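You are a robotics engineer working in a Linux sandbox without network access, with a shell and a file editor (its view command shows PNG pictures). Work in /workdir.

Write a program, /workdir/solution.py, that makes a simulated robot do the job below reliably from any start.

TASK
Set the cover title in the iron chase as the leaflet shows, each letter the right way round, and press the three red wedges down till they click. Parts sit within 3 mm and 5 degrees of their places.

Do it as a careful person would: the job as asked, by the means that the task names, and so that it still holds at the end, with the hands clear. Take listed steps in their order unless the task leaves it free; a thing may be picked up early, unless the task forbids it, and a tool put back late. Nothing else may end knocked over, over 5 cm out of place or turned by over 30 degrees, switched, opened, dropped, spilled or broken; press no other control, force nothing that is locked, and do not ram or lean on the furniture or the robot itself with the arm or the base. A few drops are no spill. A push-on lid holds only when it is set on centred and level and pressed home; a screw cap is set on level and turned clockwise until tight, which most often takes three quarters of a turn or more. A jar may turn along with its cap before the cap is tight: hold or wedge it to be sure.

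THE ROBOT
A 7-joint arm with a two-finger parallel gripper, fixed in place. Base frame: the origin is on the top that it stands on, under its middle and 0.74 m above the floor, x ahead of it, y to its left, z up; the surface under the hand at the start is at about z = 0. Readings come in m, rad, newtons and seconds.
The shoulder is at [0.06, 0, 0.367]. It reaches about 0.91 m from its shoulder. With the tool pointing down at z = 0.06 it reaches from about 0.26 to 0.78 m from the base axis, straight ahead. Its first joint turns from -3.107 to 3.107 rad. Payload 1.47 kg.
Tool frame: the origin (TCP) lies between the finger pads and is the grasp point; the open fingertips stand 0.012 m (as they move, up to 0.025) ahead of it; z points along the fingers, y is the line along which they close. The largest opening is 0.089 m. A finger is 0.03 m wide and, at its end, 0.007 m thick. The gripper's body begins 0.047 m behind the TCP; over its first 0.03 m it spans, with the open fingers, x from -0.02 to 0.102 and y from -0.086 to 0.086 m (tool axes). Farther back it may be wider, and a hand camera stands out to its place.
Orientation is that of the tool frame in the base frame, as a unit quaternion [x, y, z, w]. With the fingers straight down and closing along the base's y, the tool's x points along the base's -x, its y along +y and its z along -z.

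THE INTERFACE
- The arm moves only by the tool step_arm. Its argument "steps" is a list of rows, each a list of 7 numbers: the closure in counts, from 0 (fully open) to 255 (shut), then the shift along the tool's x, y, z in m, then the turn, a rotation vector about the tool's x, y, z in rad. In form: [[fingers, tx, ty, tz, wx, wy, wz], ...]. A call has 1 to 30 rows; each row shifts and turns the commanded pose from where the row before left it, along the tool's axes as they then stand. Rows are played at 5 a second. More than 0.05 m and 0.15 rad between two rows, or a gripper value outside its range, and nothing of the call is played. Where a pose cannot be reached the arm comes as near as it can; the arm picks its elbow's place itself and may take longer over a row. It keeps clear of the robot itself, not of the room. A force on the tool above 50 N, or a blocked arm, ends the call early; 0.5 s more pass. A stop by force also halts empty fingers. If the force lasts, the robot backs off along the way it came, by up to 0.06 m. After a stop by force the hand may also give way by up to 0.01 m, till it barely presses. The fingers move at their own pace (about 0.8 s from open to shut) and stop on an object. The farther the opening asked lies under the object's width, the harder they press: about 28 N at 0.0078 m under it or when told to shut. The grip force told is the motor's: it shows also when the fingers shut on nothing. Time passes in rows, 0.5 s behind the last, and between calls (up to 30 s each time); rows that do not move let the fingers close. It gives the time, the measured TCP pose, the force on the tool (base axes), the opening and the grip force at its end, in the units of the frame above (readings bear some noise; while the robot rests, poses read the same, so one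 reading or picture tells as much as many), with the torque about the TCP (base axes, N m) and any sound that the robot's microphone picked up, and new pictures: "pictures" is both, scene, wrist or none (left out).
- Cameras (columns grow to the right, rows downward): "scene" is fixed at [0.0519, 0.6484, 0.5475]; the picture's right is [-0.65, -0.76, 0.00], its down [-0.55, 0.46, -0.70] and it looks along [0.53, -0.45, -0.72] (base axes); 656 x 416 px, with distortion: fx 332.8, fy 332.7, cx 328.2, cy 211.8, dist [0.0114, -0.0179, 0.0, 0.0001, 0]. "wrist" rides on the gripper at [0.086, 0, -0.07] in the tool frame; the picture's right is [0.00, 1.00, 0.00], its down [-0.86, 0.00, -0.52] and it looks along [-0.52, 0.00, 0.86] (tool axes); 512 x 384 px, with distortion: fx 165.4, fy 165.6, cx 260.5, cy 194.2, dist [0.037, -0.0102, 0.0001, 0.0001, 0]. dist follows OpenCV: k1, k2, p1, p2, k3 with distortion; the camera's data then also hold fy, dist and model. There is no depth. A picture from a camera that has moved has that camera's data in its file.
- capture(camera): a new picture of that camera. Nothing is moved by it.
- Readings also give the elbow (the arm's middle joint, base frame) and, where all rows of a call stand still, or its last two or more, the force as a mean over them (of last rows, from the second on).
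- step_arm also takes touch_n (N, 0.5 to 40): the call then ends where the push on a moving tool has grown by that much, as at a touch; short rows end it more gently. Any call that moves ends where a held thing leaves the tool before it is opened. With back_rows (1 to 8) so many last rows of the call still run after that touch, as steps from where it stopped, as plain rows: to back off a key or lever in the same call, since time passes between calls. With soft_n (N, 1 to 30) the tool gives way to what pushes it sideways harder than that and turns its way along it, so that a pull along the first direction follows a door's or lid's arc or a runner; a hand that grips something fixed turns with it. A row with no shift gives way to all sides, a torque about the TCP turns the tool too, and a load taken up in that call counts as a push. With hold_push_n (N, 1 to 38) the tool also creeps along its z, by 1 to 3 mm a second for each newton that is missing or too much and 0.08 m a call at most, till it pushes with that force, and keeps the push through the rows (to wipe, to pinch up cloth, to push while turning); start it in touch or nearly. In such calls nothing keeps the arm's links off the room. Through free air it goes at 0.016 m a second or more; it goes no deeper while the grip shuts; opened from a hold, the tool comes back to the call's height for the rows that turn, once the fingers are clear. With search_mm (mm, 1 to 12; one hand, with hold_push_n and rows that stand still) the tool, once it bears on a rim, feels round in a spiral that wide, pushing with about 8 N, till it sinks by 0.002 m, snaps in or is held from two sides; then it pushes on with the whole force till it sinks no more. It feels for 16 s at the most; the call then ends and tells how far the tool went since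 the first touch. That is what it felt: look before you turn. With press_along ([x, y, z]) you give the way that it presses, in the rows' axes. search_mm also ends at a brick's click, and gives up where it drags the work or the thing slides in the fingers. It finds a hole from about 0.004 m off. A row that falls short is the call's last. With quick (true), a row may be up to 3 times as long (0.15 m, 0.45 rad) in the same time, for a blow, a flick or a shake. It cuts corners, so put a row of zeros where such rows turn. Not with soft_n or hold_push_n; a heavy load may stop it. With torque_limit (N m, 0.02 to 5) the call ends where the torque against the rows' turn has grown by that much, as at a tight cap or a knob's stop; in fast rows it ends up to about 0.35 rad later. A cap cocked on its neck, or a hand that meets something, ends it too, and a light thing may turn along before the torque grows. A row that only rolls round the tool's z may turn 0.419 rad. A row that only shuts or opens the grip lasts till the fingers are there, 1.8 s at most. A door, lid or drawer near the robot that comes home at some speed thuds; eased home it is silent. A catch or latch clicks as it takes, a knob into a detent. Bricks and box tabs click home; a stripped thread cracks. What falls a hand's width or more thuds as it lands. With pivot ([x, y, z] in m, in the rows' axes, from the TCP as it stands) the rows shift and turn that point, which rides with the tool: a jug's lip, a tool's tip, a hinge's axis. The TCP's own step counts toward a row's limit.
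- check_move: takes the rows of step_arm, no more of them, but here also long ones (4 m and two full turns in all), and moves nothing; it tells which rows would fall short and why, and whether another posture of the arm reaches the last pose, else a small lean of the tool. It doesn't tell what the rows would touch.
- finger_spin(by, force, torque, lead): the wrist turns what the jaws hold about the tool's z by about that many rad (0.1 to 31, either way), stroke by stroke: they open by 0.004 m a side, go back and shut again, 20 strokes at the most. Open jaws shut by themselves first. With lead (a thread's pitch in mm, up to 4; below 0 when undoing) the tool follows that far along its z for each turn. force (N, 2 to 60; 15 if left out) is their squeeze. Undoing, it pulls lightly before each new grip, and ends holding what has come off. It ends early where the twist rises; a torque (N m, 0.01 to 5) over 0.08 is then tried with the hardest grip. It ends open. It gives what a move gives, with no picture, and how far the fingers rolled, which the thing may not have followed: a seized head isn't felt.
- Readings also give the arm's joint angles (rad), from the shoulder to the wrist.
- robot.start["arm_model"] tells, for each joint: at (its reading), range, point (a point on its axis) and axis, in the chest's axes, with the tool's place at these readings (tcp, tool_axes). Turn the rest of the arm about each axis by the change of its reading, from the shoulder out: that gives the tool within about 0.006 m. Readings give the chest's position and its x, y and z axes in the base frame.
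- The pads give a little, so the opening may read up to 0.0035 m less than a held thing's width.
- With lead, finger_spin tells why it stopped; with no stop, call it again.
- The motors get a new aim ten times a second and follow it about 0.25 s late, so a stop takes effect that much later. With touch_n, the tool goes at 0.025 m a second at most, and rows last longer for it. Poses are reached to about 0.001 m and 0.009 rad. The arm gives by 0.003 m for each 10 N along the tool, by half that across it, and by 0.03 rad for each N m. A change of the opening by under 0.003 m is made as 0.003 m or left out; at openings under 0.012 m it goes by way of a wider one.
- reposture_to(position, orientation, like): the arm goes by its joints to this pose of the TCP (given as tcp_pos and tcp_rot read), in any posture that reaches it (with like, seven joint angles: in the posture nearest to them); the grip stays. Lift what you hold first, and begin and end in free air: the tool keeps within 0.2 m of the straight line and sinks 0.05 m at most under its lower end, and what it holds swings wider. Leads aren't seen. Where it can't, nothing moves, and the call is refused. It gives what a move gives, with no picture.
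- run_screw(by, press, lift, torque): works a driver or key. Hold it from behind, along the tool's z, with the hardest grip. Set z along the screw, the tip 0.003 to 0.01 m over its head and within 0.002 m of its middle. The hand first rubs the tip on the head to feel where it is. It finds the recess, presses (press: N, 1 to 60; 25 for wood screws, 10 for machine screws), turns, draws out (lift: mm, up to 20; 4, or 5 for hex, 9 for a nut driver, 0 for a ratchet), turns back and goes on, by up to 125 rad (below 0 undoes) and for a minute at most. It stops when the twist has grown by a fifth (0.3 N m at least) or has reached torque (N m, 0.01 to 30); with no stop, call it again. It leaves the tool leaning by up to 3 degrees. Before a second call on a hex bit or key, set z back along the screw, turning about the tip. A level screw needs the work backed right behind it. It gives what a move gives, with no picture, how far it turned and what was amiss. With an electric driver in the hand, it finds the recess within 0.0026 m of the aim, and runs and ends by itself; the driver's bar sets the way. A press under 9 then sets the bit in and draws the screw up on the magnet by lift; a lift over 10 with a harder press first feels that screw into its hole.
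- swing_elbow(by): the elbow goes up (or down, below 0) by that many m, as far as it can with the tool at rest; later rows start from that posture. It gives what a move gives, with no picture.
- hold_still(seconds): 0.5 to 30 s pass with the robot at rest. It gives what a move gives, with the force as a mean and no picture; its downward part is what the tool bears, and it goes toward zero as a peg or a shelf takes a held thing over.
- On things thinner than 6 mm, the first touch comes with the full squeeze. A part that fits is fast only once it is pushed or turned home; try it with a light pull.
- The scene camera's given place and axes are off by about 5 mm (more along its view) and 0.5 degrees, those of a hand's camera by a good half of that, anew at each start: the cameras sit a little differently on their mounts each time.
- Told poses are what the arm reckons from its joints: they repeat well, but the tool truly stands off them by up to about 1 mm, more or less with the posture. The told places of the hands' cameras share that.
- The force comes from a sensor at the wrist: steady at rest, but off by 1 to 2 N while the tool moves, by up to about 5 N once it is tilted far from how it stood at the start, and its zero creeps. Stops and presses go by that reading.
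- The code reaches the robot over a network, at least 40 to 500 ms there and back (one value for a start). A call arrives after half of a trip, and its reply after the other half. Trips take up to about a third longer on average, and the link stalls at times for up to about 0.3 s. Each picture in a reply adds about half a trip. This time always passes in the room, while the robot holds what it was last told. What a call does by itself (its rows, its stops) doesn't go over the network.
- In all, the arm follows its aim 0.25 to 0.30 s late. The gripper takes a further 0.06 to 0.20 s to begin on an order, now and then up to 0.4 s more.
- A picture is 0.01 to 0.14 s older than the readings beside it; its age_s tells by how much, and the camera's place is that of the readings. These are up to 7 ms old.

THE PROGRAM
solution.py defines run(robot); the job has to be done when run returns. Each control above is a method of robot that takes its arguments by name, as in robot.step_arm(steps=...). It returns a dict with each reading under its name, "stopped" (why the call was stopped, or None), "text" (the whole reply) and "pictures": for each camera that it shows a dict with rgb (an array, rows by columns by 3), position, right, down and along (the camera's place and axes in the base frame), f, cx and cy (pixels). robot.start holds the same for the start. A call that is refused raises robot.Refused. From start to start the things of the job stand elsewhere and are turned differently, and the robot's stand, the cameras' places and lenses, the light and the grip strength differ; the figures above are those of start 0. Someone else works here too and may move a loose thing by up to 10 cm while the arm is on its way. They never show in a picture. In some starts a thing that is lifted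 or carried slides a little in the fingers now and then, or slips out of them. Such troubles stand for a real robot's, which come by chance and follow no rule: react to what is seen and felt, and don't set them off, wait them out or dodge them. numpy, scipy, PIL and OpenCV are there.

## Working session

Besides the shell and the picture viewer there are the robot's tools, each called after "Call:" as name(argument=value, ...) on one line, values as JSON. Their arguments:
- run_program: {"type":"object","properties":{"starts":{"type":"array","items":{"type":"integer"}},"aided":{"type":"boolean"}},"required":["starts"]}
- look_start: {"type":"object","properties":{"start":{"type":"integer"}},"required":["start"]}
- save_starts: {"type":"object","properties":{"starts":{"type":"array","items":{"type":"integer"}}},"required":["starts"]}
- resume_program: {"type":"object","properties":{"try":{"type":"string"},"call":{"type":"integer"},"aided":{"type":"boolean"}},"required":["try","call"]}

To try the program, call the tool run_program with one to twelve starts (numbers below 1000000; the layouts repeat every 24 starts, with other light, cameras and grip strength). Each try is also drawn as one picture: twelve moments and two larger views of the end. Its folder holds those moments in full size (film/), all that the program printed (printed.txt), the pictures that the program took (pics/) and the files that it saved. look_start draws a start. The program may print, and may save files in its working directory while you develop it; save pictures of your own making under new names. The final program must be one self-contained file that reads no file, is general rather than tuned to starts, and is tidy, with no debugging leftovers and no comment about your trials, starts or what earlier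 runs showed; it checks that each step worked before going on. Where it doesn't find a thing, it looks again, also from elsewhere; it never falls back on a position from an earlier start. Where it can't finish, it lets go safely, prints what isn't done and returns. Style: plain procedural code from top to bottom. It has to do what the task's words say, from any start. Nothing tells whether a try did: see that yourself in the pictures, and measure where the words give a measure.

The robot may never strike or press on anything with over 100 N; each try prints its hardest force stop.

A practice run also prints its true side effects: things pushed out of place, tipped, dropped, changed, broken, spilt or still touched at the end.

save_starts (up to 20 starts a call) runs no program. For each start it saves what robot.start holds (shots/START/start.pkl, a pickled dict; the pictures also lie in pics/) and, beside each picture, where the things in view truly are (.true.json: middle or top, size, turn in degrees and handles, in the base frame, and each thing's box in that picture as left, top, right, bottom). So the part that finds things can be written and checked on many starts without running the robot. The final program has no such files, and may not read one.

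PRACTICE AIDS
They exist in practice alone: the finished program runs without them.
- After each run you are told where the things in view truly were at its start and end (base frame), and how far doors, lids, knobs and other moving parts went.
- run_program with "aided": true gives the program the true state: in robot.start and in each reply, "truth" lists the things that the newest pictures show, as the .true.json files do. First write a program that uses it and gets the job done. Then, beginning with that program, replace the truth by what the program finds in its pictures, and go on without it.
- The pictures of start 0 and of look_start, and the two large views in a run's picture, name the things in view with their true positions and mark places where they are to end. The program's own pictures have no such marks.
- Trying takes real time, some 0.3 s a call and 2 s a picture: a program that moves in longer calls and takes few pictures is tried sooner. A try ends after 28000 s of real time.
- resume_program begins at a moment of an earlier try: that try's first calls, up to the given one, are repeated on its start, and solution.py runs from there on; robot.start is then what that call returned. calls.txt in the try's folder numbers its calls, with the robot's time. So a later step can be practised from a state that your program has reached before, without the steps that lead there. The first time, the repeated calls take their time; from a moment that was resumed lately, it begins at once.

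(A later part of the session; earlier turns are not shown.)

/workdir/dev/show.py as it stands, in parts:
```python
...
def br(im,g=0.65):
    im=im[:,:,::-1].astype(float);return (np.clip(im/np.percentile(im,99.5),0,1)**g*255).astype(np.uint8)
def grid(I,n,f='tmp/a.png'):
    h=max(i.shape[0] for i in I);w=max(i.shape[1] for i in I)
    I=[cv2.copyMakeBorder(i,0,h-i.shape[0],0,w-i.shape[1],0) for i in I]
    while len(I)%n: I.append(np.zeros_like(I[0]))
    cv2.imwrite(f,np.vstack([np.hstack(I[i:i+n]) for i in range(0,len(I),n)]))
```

```bash
cd /workdir && ls && cat src/00_head.py src/10_geometry.py
```

```text
dev
pics
runs
shots
solution.py
src
start0
tmp
"""Set the cover title in the iron chase as the leaflet shows and lock it with the wedges."""
from functools import lru_cache
from itertools import product
from types import SimpleNamespace as Record

import cv2
import numpy as np
from scipy.spatial.transform import Rotation

MM = 0.001
UP = np.array([0.0, 0.0, 1.0])
FINGERS_DOWN = np.diag([1.0, -1.0, -1.0])

# The robot: first joint's axis, stand, gripper and hand camera.
SHOULDER = np.array([0.06, 0.0])
STAND = (((0.0, 0.048, 0.083), (0.278, 0.346, 0.036)),
         ((0.0, 0.0, 0.033), (0.22, 0.22, 0.066)),
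         ((0.06, 0.0, 0.25), (0.125, 0.125, 0.30)))
WIDE = 0.089
FINGER_WIDTH, FINGER_THICKNESS = 0.030, 0.007
TIP_BY_OPENING = ((0, 0.008, 0.019, 0.037, 0.054, 0.072, 0.089),
                  (0.0241, 0.0247, 0.0249, 0.0243, 0.0218, 0.0181, 0.0118))
CAMERA = np.array([0.086, 0.0, -0.07])
WRIST_TURN = 2.6

# The bench.
MAT = np.array([0.90, 0.32, 0.006])
LEAFLET = np.array([0.42, 0.30])
LEAFLET_SLOPE = np.radians(60)


class Trouble(Exception):
    """A step did not work out."""


# ---------------------------------------------------------------- geometry

def turn(vector):
    return cv2.Rodrigues(np.asarray(vector, float))[0]


def turn_vector(matrix):
    return Rotation.from_matrix(matrix).as_rotvec()


def pose(position=(0, 0, 0), axes=np.eye(3)):
    frame = np.eye(4)
    frame[:3, :3], frame[:3, 3] = axes, position
    return frame


def flat(x, y, z, yaw=0.0):
    return pose((x, y, z), turn((0, 0, yaw)))


def inverse(frame):
    return pose(-frame[:3, :3].T @ frame[:3, 3], frame[:3, :3].T)


def carry(frame, points):
    return np.asarray(points, float) @ frame[:3, :3].T + frame[:3, 3]


def shifted(frame, vector):
    return pose(frame[:3, 3] + vector, frame[:3, :3])


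def wrap(angle):
    return (angle + np.pi) % (2 * np.pi) - np.pi


def yaw_of(vector):
    return np.arctan2(vector[1], vector[0])


def distance(a, b):
    return np.linalg.norm(a[:2, 3] - b[:2, 3])


def bearing(point):
    return yaw_of(point[:2] - SHOULDER)


def radius(point):
    return np.linalg.norm(point[:2] - SHOULDER)


def tool_axes(heading, lean=(0, 0, 0)):
    """Fingers down and the camera's side towards the heading, then leant over."""
    return turn(lean) @ turn((0, 0, heading)) @ FINGERS_DOWN


def swing(source, target):
    """The shortest turn, as a vector, that brings one direction onto another."""
    axis = np.cross(source, target)
    sine = np.linalg.norm(axis)
    return axis * np.arctan2(sine, np.dot(source, target)) / max(sine, 1e-9)


def heading_and_lean(frame):
    lean = swing(-UP, frame[:3, 2])
    return yaw_of(turn(-lean) @ frame[:3, 0]), lean


def lattice(low, high, spacing):
    """Points on the faces of a box."""
    ticks = [np.linspace(a, b, int(np.ceil(abs(b - a) / spacing)) + 1) for a, b in zip(low, high)]
    points = np.stack(np.meshgrid(*ticks), -1).reshape(-1, 3)
    return points[(np.isclose(points, low) | np.isclose(points, high)).any(1)]


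def gap_to_box(points, frame, size):
    """Signed distance of each point from a box."""
    over = np.abs(carry(inverse(frame), points)) - np.asarray(size) / 2
    return np.linalg.norm(np.maximum(over, 0), axis=-1) + np.minimum(over.max(-1), 0)
```

```bash
cd /workdir && cat src/20_arm.py && cat dev/collect.py && cat dev/geo.py dev/show.py && ls dev runs
```

```text
# ---------------------------------------------------------------- what the arm can reach

def tip_length(opening):
    return np.interp(opening, *TIP_BY_OPENING)


def forward(model, angles):
    """The tool's pose, the joints' axes and a point on each of them."""
    axes, points, frame = [], [], pose(model.chest)
    for axis, point, change in zip(model.axis, model.point, angles - model.at):
        axes.append(frame[:3, :3] @ axis)
        points.append(carry(frame, point))
        spin = turn(axis * change)
        frame = frame @ pose(point - spin @ point, spin)
    return frame @ model.tool, np.array(axes), np.array(points)


def posture(model, goal):
    """Joint angles that reach the pose with the elbow up, or None."""
    position = goal[:3, 3]
    out = np.clip(radius(position - 0.25 * goal[:3, 2]), 0.2, 0.7)
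    angles = np.array([bearing(position), 2.2 * out - 0.5, 0, 3.6 - 3.3 * out, 0, 0.7,
                       wrap(bearing(position) - heading_and_lean(goal)[0])])
    ease = np.array([1, 1, 0.15, 1, 1, 1, 1])
    for _ in range(25):
        frame, axes, points = forward(model, angles)
        error = np.r_[position - frame[:3, 3], 0.3 * turn_vector(goal[:3, :3] @ frame[:3, :3].T)]
        if np.linalg.norm(error) < 0.5 * MM:
            roomy = angles[3] > 0.62 and abs(angles[4]) < 1.9 and abs(angles[6]) < WRIST_TURN
            return angles if roomy else None
        jacobian = np.r_[np.cross(axes, frame[:3, 3] - points).T, 0.3 * axes.T] * ease
        step = ease * (jacobian.T @ np.linalg.solve(jacobian @ jacobian.T + 1e-4 * np.eye(6), error))
        angles = np.clip(angles + step / max(1, np.abs(step).max() / 0.4), *model.limits)
    return None


@lru_cache(None)
def hand_points(opening):
    """Points on the fingertips and on the rest of the hand, in the tool's frame."""
    tip, inner, side = tip_length(opening), opening / 2, FINGER_WIDTH / 2
    finger = np.r_[lattice((-side, inner, tip - 0.014), (side, inner + FINGER_THICKNESS, tip), 0.004),
                   lattice((-side, inner, tip - 0.034), (side, inner + 0.012, tip - 0.016), 0.006)]
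    links = np.r_[lattice((-side, inner, tip - 0.05), (side, inner + 0.02, tip - 0.035), 0.01),
                  lattice((-side, 0, tip - 0.10), (side, inner + 0.042, tip - 0.055), 0.015)]
    body = np.r_[lattice((-0.022, -0.055, -0.085), (0.022, 0.055, -0.042), 0.015),
                 lattice((-0.038, -0.045, -0.15), (0.06, 0.045, -0.085), 0.025),
                 lattice((-0.042, -0.042, -0.28), (0.042, 0.042, -0.15), 0.03),
                 lattice((0.06, -0.025, -0.11), (0.103, 0.025, -0.047), 0.012)]
    mirror = [1, -1, 1]
    return np.r_[finger, finger * mirror], np.r_[links, links * mirror, body]


def fixtures(job):
    """The robot's stand and the leaflet, as boxes."""
    sheet = job.leaflet @ pose(axes=turn((LEAFLET_SLOPE, 0, 0))) @ pose((0, LEAFLET[1] / 2, -0.03))
    return [(pose(middle), size) for middle, size in STAND] + [(sheet, (*LEAFLET, 0.06))]


def clearance(job, tool, opening, boxes=(), load=None):
    """Room round the hand and its load: the hand's body needs more of it than the fingertips."""
    fingers, body = hand_points(round(opening, 3))
    if load is not None:
        fingers = np.r_[fingers, load]
    points = carry(tool, np.r_[fingers, body])
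    margin = np.r_[np.zeros(len(fingers)), np.full(len(body), 0.004)]
    room = (points[len(fingers):, 2] - MAT[2] - 0.004).min()
    for frame, size in fixtures(job):
        room = min(room, (gap_to_box(points, frame, size) - margin).min() - 0.003)
    low = points[:, 2] < 0.06
    for frame, size in boxes:
        if low.any() and distance(frame, tool) < 0.3:
            room = min(room, (gap_to_box(points[low], frame, size) - margin[low]).min())
    return room


# ---------------------------------------------------------------- moving

def tool_pose(reply):
    return pose(reply["tcp_pos"], Rotation.from_quat(reply["tcp_rot"]).as_matrix())


def between(job, start, goal, step):
    """Poses from start to goal; the wrist goes the way round that its joint allows."""
    (first, lean0), (last, lean1) = heading_and_lean(start), heading_and_lean(goal)
    a, b = start[:3, 3], goal[:3, 3]
    wrist = 0.5 * job.reply["joint angles"][6] if start is job.aim else 0.0
    first = bearing(a) - wrist - wrap(bearing(a) - first - wrist)
    last = bearing(b) - wrap(bearing(b) - last)
    if np.linalg.norm(b - a) < 0.06 and abs(wrap(last - first)) < 0.1:
        last = first + wrap(last - first)
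    count = int(max(1, np.ceil(np.linalg.norm(b - a) / step),
                    np.ceil((abs(last - first) + np.linalg.norm(lean1 - lean0)) / 0.14)))
    return [pose(a + (b - a) * t, tool_axes(first + (last - first) * t, lean0 + (lean1 - lean0) * t))
            for t in np.arange(1, count + 1) / count]


def leg(goal, opening=None, step=0.045, rest=1):
    """A straight move, its longest row and the still rows behind it."""
    return Record(goal=goal, opening=opening, step=step, rest=rest)


def rows_for(job, legs):
    rows, poses, frame, opening = [], [], job.aim, job.opening
    for piece in legs:
        opening = opening if piece.opening is None else piece.opening
        for following in between(job, frame, piece.goal, piece.step) + [piece.goal] * piece.rest:
            change = inverse(frame) @ following
            closure = np.clip(255 * (1 - opening / WIDE), 0, 255)
            rows.append([float(v) for v in (closure, *change[:3, 3], *turn_vector(change[:3, :3]))])
            poses.append((following, opening))
            frame = following
    return rows, poses


def take_reply(job, reply, aim):
    """Note a reply, and keep the commanded pose in step with the measured one."""
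    job.reply, job.tool = reply, tool_pose(reply)
    error = job.tool[:3, 3] - aim[:3, 3]
    twist = turn_vector(job.tool[:3, :3] @ aim[:3, :3].T)
    if np.linalg.norm(reply["contact_force"]) > 4:
        job.aim = aim
    else:
        share = 1.0 if np.linalg.norm(error) > 1.5 * MM else 0.4
        lag = 1.0 if np.linalg.norm(twist) > 0.015 else 0.4
        job.aim = pose(aim[:3, 3] + share * error, turn(lag * twist) @ aim[:3, :3])


def move(job, legs, picture=False, touch=None):
    """Play the legs. With touch, stop at that force and tell whether it came to that."""
    rows, poses = rows_for(job, legs)
    guard = {} if touch is None else {"touch_n": touch}
    for begin in range(0, len(rows), 30):
        end = min(begin + 30, len(rows))
        wanted = "wrist" if picture and end == len(rows) else "none"
        reply = job.robot.step_arm(steps=rows[begin:end], pictures=wanted, **guard)
        aim, job.opening = poses[end - 1]
        short = "out of reach" in reply["text"]
        take_reply(job, reply, tool_pose(reply) if reply["stopped"] or short else aim)
        if touch is not None and "force" in (reply["stopped"] or ""):
            return True
        if reply["stopped"] or short:
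            raise Trouble(reply["stopped"] or "a pose is out of reach")
    return False


def route(job, goal, opening, load=None):
    """Legs through free air to the goal, round the robot's stand and clear of the leaflet."""
    ends = [job.aim, goal]
    for draw, rise in ((0, 0), (0.06, 0), (0.06, 0.05), (0.12, 0.10)):
        stops = []
        for frame in ends:
            inward = carry(job.mat, [np.clip(carry(inverse(job.mat), frame[:3, 3])[0], -0.3, 0.3), 0, 0])
            inward[:2] += (inward[:2] - SHOULDER) * max(0, 0.33 / radius(inward) - 1)
            way = (inward - frame[:3, 3]) * [1, 1, 0]
            stops.append(shifted(frame, way * min(1, draw / max(np.linalg.norm(way), MM)) + rise * UP))
        middle = between(job, stops[0] if draw else job.aim, stops[1], 0.036)
        least = min(0.28, *(radius(stop[:3, 3]) for stop in stops))
        middle = [shifted(f, np.r_[(f[:2, 3] - SHOULDER) * max(0, least / radius(f[:3, 3]) - 1), 0])
                  for f in middle]
        path = stops[:1] + middle + [goal] if draw else middle
        if all(clearance(job, frame, opening, load=load) > 0 for frame in path[:-1]):
            break
    return [leg(frame, step=0.049, rest=0) for frame in path[:-1]] + [leg(goal, rest=1)]


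def travel(job, goal, opening=None, load=None, picture=False):
    """Go to a pose above the things on the bench."""
    legs = route(job, goal, max(job.opening, opening or 0), load)
    legs[0].opening = opening
    move(job, legs, picture)


def reposture(job, goal, angles):
    quaternion = Rotation.from_matrix(goal[:3, :3]).as_quat()
    try:
        reply = job.robot.reposture_to(position=goal[:3, 3].tolist(), orientation=quaternion.tolist(),
                                       like=angles.tolist())
    except job.robot.Refused:
        return False
    take_reply(job, reply, goal)
    return True


def raise_elbow(job):
    """Bring the elbow back up if it has drifted to the side."""
    angles = posture(job.model, job.aim)
    if angles is not None and abs(job.reply["joint angles"][2] - angles[2]) > 0.6:
        reposture(job, job.aim, angles)


def viewpoint(job, target, height, ahead, heading=None, firm=0.02):
    """A free pose whose camera is that high, with the target that far ahead of the fingers."""
    if heading is None:
        heading = heading_and_lean(job.aim)[0]
    outward = np.r_[(target[:2] - SHOULDER) / radius(target), 0]
    options = product(np.linspace(-np.pi, np.pi, 17)[1:], (0, 0.25, -0.25, -0.5), (0, -0.03, 0.03, -0.06, -0.1),
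                      (0, 0.04, 0.08))
    for swerve, lean, slide, rise in sorted(options, key=lambda o: firm * abs(o[0]) + 0.15 * abs(o[1])
                                            + abs(o[2]) + 1.1 * o[3]):
        axes = tool_axes(heading + swerve, lean * np.cross(outward, UP))
        depth = (height + rise - target[2] + (axes @ ((ahead + slide, 0, 0) - CAMERA))[2]) / -axes[2, 2]
        tool = pose(target - axes @ (ahead + slide, 0, depth), axes)
        lowest = carry(tool, np.concatenate(hand_points(WIDE)))[:, 2].min()
        if ahead + slide < 0.115 and lowest > 0.045 and clearance(job, tool, WIDE) > 0.01 \
                and posture(job.model, tool) is not None:
            return tool
    raise Trouble("no place to look from")


def unfold(job):
    """Leave the posture of the start for one with the elbow up, high over the mat."""
    spot = job.mat[:3, 3] + (0, 0, 0.28)
    spot[:2] += (spot[:2] - SHOULDER) * (np.clip(radius(spot), 0.36, 0.42) / radius(spot) - 1)
    start, wrist = np.array(job.reply["joint angles"]), job.reply["joint angles"][6]
    goal = pose(spot, tool_axes(bearing(spot) - np.clip(wrist, -1.5, 1.5)))
    angles = posture(job.model, goal)
    swept = [forward(job.model, start + (angles - start) * t)[0] for t in np.linspace(0.1, 1, 10)]
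    if min(clearance(job, frame, WIDE) for frame in swept) < 0.02 or not reposture(job, goal, angles):
        travel(job, goal, WIDE)

import pickle
def proj0(p,X):
    R=np.array([p['right'],p['down'],p['along']])
    q=(np.array(X,float)-np.array(p['position']))@R.T
    x=q[...,0]/q[...,2];y=q[...,1]/q[...,2];r=x*x+y*y
    k=p['dist'];s=1+k[0]*r+k[1]*r*r+k[4]*r**3
    return np.stack([p['f']*(x*s)+p['cx'],p['fy']*(y*s)+p['cy']],-1)
def find_mat0(pics):
    res=0.005;xs=np.arange(-0.5,1.1,res);ys=np.arange(-1.0,1.1,res)
    X,Y=np.meshgrid(xs,ys);P=np.stack([X,Y,0*X+0.004],-1)
    gx=gy=0
    for p in pics:
        im=cv2.GaussianBlur(p['rgb'].astype(np.float32),(0,0),1.0)+6
        w=np.log(im[...,0]/im[...,2])
        uv=proj0(p,P).astype(np.float32);d=P-p['position']
        ok=(d@p['along']>0.45*np.linalg.norm(d,axis=-1))
        w=cv2.remap(w,uv[...,0],uv[...,1],cv2.INTER_LINEAR,borderValue=np.nan);w[~ok]=np.nan
        gx=gx+np.nan_to_num(np.roll(w,-2,1)-np.roll(w,2,1));gy=gy+np.nan_to_num(np.roll(w,-2,0)-np.roll(w,2,0))
    best=(-1,)
    for a in np.radians(np.arange(0,180,1.5)):
        u=np.array([np.cos(a),np.sin(a)]);v=np.array([-u[1],u[0]]);sc=0
        for n,t,hn,ht in ((u,v,0.45,0.16),(v,u,0.16,0.45)):
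            g=np.clip(gx*n[0]+gy*n[1],-0.4,0.4).astype(np.float32)
            k=np.zeros((201,201),np.float32)
            for s in (1,-1):
                q=np.round((s*hn*n+np.outer(np.arange(-ht,ht,res),t))/res).astype(int)+100
                k[q[:,1],q[:,0]]=-s
            sc=sc+cv2.filter2D(g,-1,k,borderType=cv2.BORDER_CONSTANT)
        i=np.unravel_index(sc.argmax(),sc.shape)
        if sc[i]>best[0]: best=(sc[i],X[i],Y[i],a)
    m=flat(best[1],best[2],0,best[3])
    return m if m[:2,1]@(m[:2,3]-SHOULDER)>0 else m@flat(0,0,0,np.pi)
def run(robot):
    s=robot.start;M=s['arm_model']
    model=Record(chest=np.array(s['chest position']),axis=np.array([a/np.linalg.norm(a) for a in np.array(M['axis'])]),point=np.array(M['point']),at=np.array(M['at']),limits=np.array(M['range']).T,tool=pose(M['tcp'],Rotation.from_matrix(np.array(M['tool_axes']).T).as_matrix()))
    job=Record(robot=robot,model=model,reply=s,aim=tool_pose(s),tool=tool_pose(s),opening=WIDE)
    job.mat=find_mat0([s['pictures']['scene']]);job.leaflet=job.mat@pose((0,0.18,0))
    D={'start':s,'mat':job.mat,'survey':[],'chase':[],'close':[]};log=[]
    unfold(job);log.append(job.reply['text']);D['high']=robot.capture(camera='wrist')
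    def look(key,T,h,ahead,heading,firm=0.02):
        try:
            travel(job,viewpoint(job,np.array(T),h,ahead,heading,firm),WIDE,picture=True);D[key].append(job.reply)
            log.append(f"{key} {job.reply['time_s']} {job.reply['tcp_pos']} {job.reply['joint angles']}")
            raise_elbow(job)
        except Trouble as e: log.append(f'TROUBLE {key} {T} {e} {job.reply["text"]}');print('TROUBLE',key,e)
    pts=[(u,v*(1 if i%2 else -1)) for i,u in enumerate((-0.42,-0.25,-0.08,0.08,0.25,0.42)) for v in (-0.09,0.09)]
    if carry(inverse(job.mat),job.aim[:3,3])[0]>0: pts=pts[::-1]
    for u,v in pts:
        T=carry(job.mat,(u,v,0.025));look('survey',T,0.22,0.05,bearing(T))
    tr=s['truth'];c=np.array(tr[0]['centre'])
    for a in (-2.1,0,2.1): look('chase',c,0.17,0.05,bearing(c)+a,0.2)
    odd=[t for t in tr[1:] if t['tilt']>0][:3]
    for t in odd or tr[1:2]:
        c=np.array(t['centre']);look('close',c,0.14,0.08,bearing(c));look('close',c,0.14,0.0,None)
    pickle.dump(D,open('D.pkl','wb'));open('log.txt','w').write('\n'.join(log))
import numpy as np,cv2,pickle,json
def ray(p,uv):
    K=np.array([[p['f'],0,p['cx']],[0,p['fy'],p['cy']],[0,0,1.]])
    n=cv2.undistortPoints(np.array(uv,float).reshape(-1,1,2),K,np.array(p['dist'],float)).reshape(-1,2)
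    R=np.array([p['right'],p['down'],p['along']]).T
    return np.c_[n,np.ones(len(n))]@R.T
def onz(p,uv,z):
    d=ray(p,uv);c=np.array(p['position'])
    return c+d*((z-c[2])/d[:,2:3])
def tri(ps,uvs):
    A=np.zeros((3,3));b=np.zeros(3)
    for p,uv in zip(ps,uvs):
        d=ray(p,uv)[0];d/=np.linalg.norm(d);M=np.eye(3)-np.outer(d,d);A+=M;b+=M@np.array(p['position'])
    return np.linalg.solve(A,b)
def proj(p,X):
    R=np.array([p['right'],p['down'],p['along']])
    q=(np.array(X,float)-np.array(p['position']))@R.T
    x=q[...,0]/q[...,2];y=q[...,1]/q[...,2];r=x*x+y*y
    k=p['dist'];s=1+k[0]*r+k[1]*r*r+k[4]*r**3
    return np.stack([p['f']*(x*s+2*k[2]*x*y+k[3]*(r+2*x*x))+p['cx'],p['fy']*(y*s+k[2]*(r+2*y*y)+2*k[3]*x*y)+p['cy']],-1)
import sys;sys.path.insert(0,'/workdir/dev')
from geo import *
def br(im,g=0.65):
    im=im[:,:,::-1].astype(float);return (np.clip(im/np.percentile(im,99.5),0,1)**g*255).astype(np.uint8)
def grid(I,n,f='tmp/a.png'):
    h=max(i.shape[0] for i in I);w=max(i.shape[1] for i in I)
    I=[cv2.copyMakeBorder(i,0,h-i.shape[0],0,w-i.shape[1],0) for i in I]
    while len(I)%n: I.append(np.zeros_like(I[0]))
    cv2.imwrite(f,np.vstack([np.hstack(I[i:i+n]) for i in range(0,len(I),n)]))
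dev:
collect.py
exp_lib.py
explore_lib.py
geo.py
kin.py
leaf.py
leaf2.py
mat.py
mont.py
show.py

runs:
002_start1
004_start8
005_start8
006_start8
007_start8
008_start24
008_start40
009_start25
009_start26
009_start27
009_start28
009_start29
009_start30
009_start31
009_start32
009_start33
009_start34
009_start35
010_start36
010_start37
010_start38
010_start39
010_start41
010_start42
010_start43
010_start44
010_start45
010_start46
010_start47
```

View /workdir/start0/pics/000_scene.png

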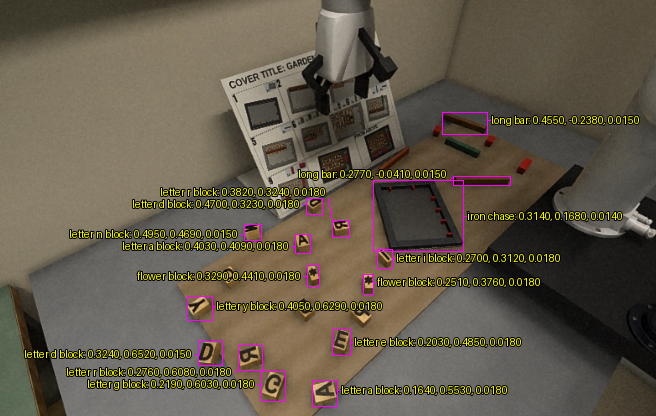

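```bash
cd /workdir && cat > dev/data.py <<'E'
import sys;sys.path.insert(0,'/workdir/dev')
import glob,pickle,re
from show import *
def load(s):
    return pickle.load(open(glob.glob(f'/workdir/runs/0[01][089]_start{s}/D.pkl')[0],'rb'))
E
python -c "
import sys;sys.path.insert(0,'dev')
from data import *
D=load(25)
grid([br(r['pictures']['wrist']['rgb']) for r in D['survey']],4)
print(D['survey'][0].keys()); print({k:v for k,v in D['survey'][0]['pictures']['wrist'].items() if k!='rgb'})
for t in D['start']['truth']: print(t)
"
```

```text
dict_keys(['stopped', 'text', 'time_s', 'tcp_pos', 'tcp_rot', 'contact_force', 'wrist_torque', 'opening', 'grip_force', 'joint angles', 'elbow', "joints allow a turn about the tool's z of", 'chest position', 'chest axes', 'truth', 'pictures'])
{'position': array([ 0.444 , -0.1432,  0.2192]), 'right': array([-0.3477, -0.9376,  0.0033]), 'down': array([-0.7998,  0.2985,  0.5208]), 'along': array([-0.4893,  0.1784, -0.8538]), 'f': 165.4, 'cx': 260.5, 'cy': 194.2, 'fy': 165.6, 'dist': array([ 0.037 , -0.0102,  0.0001,  0.0001,  0.    ]), 'model': 'radial', 'age_s': 0.044}
{'name': 'iron chase', 'centre': [0.3, 0.29, 0.014], 'size': [0.194, 0.147, 0.015], 'yaw': -90.0, 'tilt': 0, 'foot_top_z': [0.006, 0.021]}
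{'name': 'letter n block', 'centre': [0.435, 0.345, 0.018], 'size': [0.02, 0.03, 0.023], 'yaw': 64.0, 'tilt': 0, 'foot_top_z': [0.006, 0.029]}
{'name': 'letter e block', 'centre': [0.458, 0.48, 0.018], 'size': [0.02, 0.03, 0.023], 'yaw': 25.0, 'tilt': 0, 'foot_top_z': [0.006, 0.029]}
{'name': 'letter d block', 'centre': [0.315, 0.728, 0.018], 'size': [0.021, 0.03, 0.023], 'yaw': 16.0, 'tilt': 0, 'foot_top_z': [0.006, 0.029]}
{'name': 'letter r block', 'centre': [0.474, 0.535, 0.018], 'size': [0.022, 0.03, 0.023], 'yaw': -140.0, 'tilt': 0, 'foot_top_z': [0.006, 0.029]}
{'name': 'letter a block', 'centre': [0.204, 0.68, 0.018], 'size': [0.023, 0.03, 0.023], 'yaw': -110.0, 'tilt': 0, 'foot_top_z': [0.006, 0.029]}
{'name': 'letter g block', 'centre': [0.471, 0.586, 0.018], 'size': [0.022, 0.03, 0.023], 'yaw': -177.0, 'tilt': 0, 'foot_top_z': [0.006, 0.029]}
{'name': 'flower block', 'centre': [0.421, 0.295, 0.018], 'size': [0.014, 0.03, 0.023], 'yaw': 112.0, 'tilt': 0, 'foot_top_z': [0.006, 0.029]}
{'name': 'letter y block', 'centre': [0.131, 0.583, 0.011], 'size': [0.022, 0.03, 0.023], 'yaw': 162.0, 'tilt': 90, 'foot_top_z': [0.0, 0.022]}
{'name': 'letter r block', 'centre': [0.366, 0.455, 0.018], 'size': [0.022, 0.03, 0.023], 'yaw': 172.0, 'tilt': 0, 'foot_top_z': [0.006, 0.029]}
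{'name': 'letter a block', 'centre': [0.192, 0.735, 0.018], 'size': [0.023, 0.03, 0.023], 'yaw': -103.0, 'tilt': 0, 'foot_top_z': [0.006, 0.029]}
{'name': 'letter i block', 'centre': [0.287, 0.509, 0.018], 'size': [0.012, 0.03, 0.023], 'yaw': 170.0, 'tilt': 0, 'foot_top_z': [0.006, 0.029]}
{'name': 'letter d block', 'centre': [0.226, 0.416, 0.018], 'size': [0.021, 0.03, 0.023], 'yaw': -91.0, 'tilt': 0, 'foot_top_z': [0.006, 0.029]}
{'name': 'flower block', 'centre': [0.156, 0.628, 0.018], 'size': [0.014, 0.03, 0.023], 'yaw': 11.0, 'tilt': 0, 'foot_top_z': [0.006, 0.029]}
{'name': 'long bar', 'centre': [0.442, 0.04, 0.015], 'size': [0.129, 0.015, 0.018], 'yaw': -119.0, 'tilt': 0, 'foot_top_z': [0.006, 0.024]}
{'name': 'long bar', 'centre': [0.262, 0.07, 0.015], 'size': [0.129, 0.015, 0.018], 'yaw': -113.0, 'tilt': 0, 'foot_top_z': [0.006, 0.024]}
```

View /workdir/tmp/a.png

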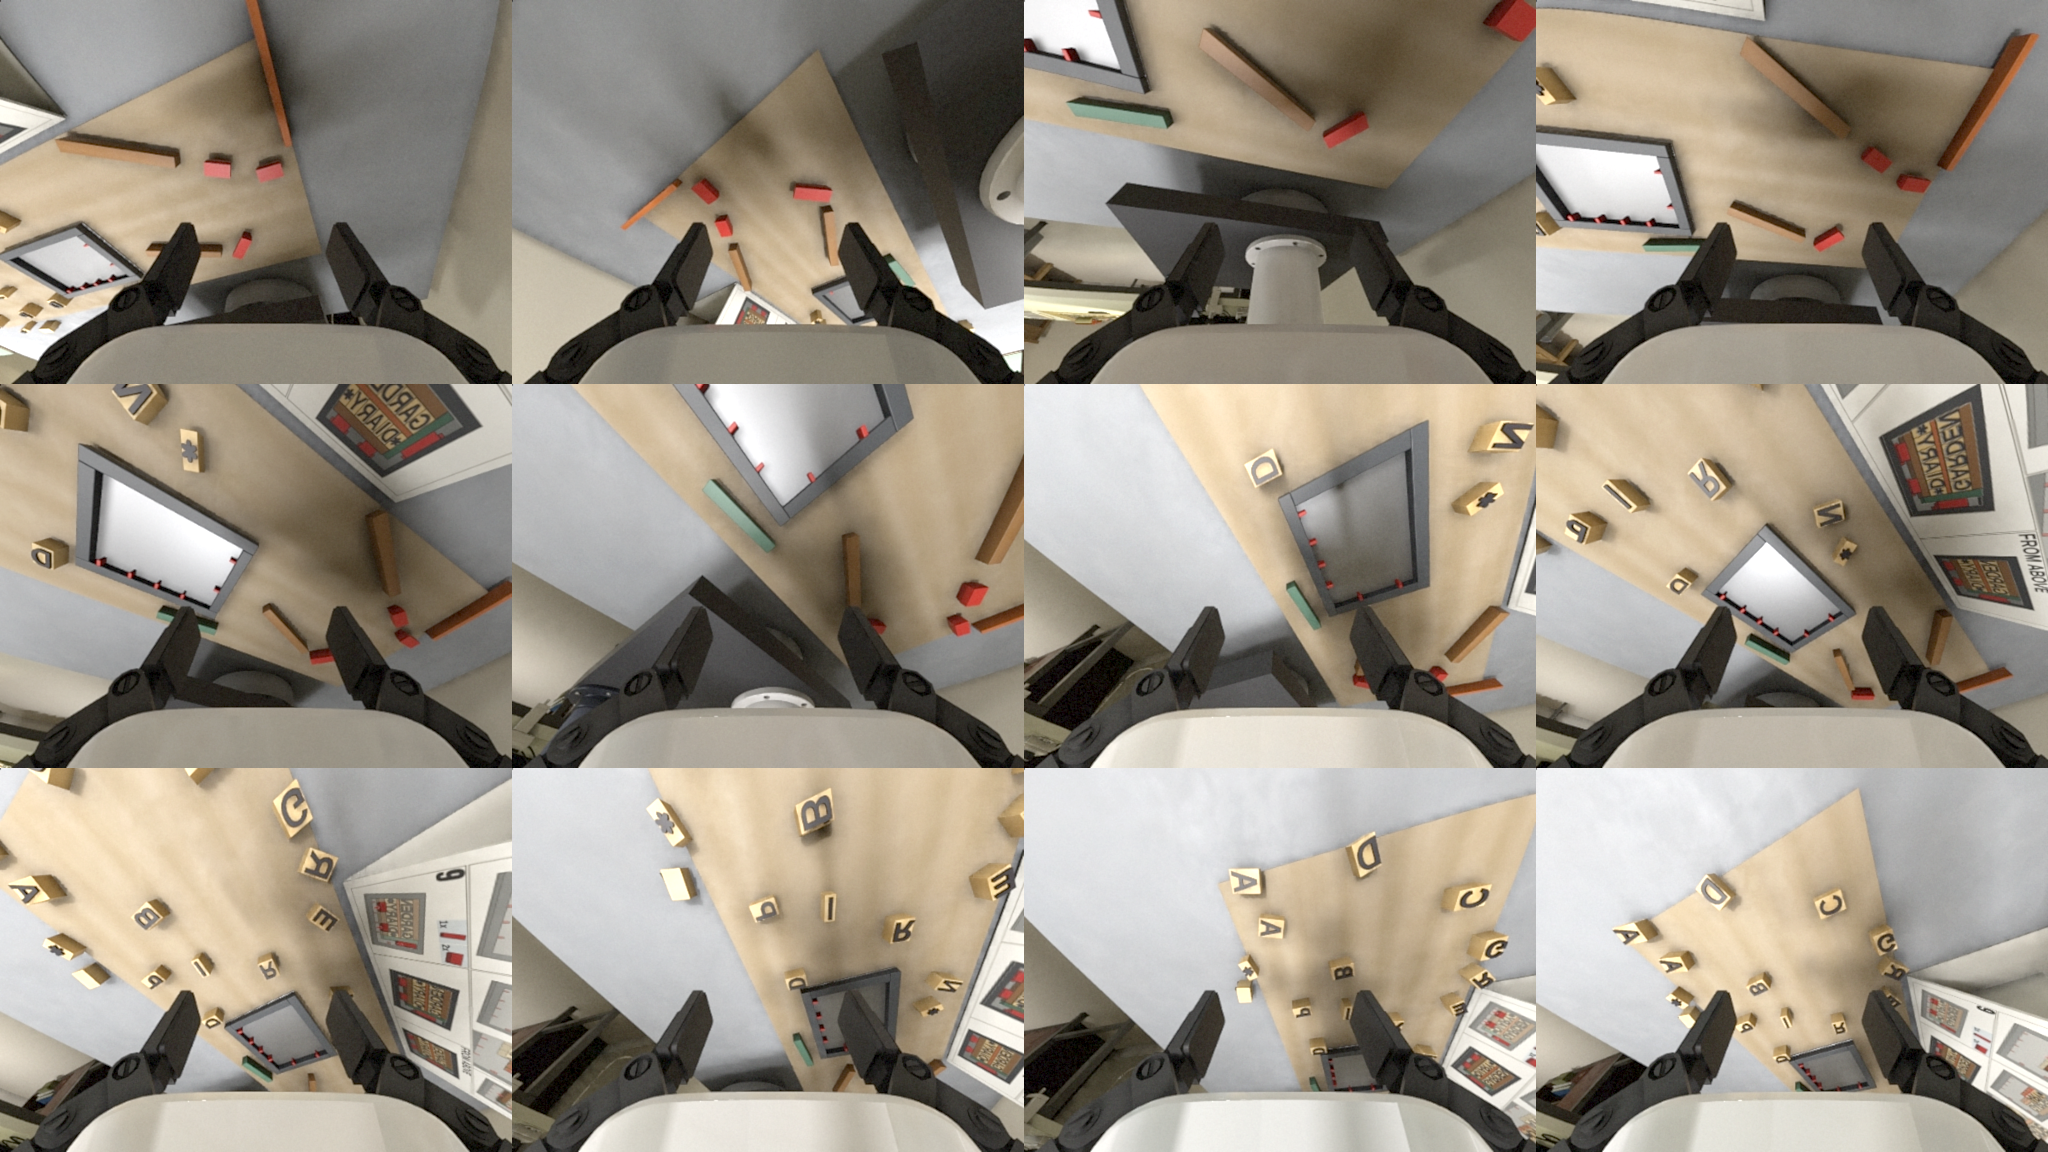

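```bash
cd /workdir && python -c "
import sys;sys.path.insert(0,'dev')
from data import *
I=[]
for s in (25,33,39):
    D=load(s)
    I+=[cv2.resize(br(r['pictures']['wrist']['rgb'][:300]),None,fx=1.3,fy=1.3,interpolation=cv2.INTER_CUBIC) for r in D['chase'][:1]+D['close'][:2]]
grid(I,3)
"
```

```text
(no output)
```

View /workdir/tmp/a.png

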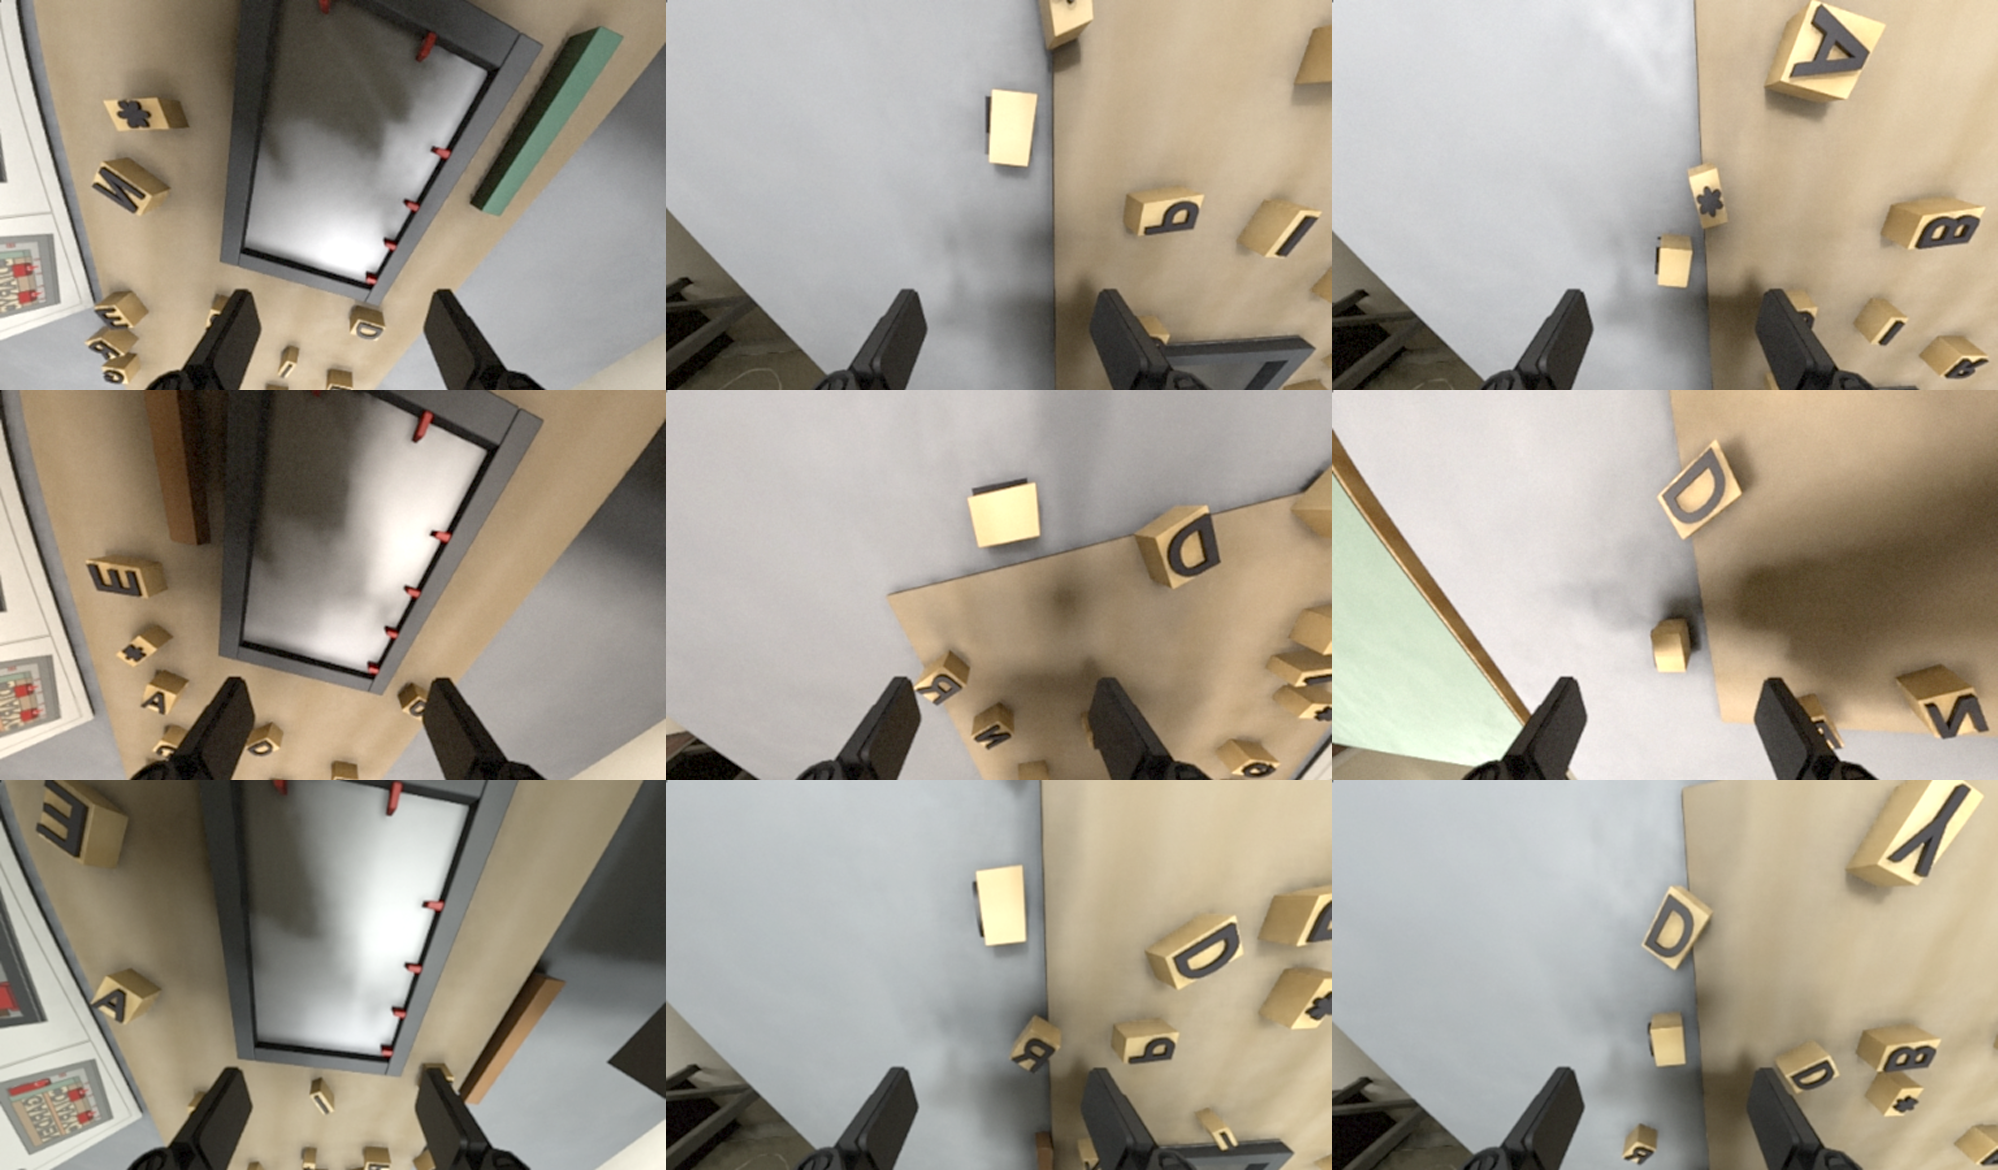

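```bash
cd /workdir && cat > tmp/c.py <<'E'
import sys;sys.path.insert(0,'dev')
from data import *
I=[]
for s,k in ((25,4),(33,4),(39,7),(29,5)):
    D=load(s)
    rgb=D['survey'][k]['pictures']['wrist']['rgb'][:300]
    L=np.log(cv2.GaussianBlur(rgb.astype(np.float32),(0,0),1.0)+4)
    a=L[...,0]-L[...,1];b=L[...,1]-L[...,2]
    f=lambda x,lo,hi:cv2.applyColorMap((np.clip((x-lo)/(hi-lo),0,1)*255).astype(np.uint8),cv2.COLORMAP_TURBO)
    I+=[br(rgb),f(a,-0.1,0.7),f(b,-0.2,1.0),f(b-1.3*a,-0.5,0.5)]
grid(I,4)
E
python tmp/c.py
```

```text
(no output)
```

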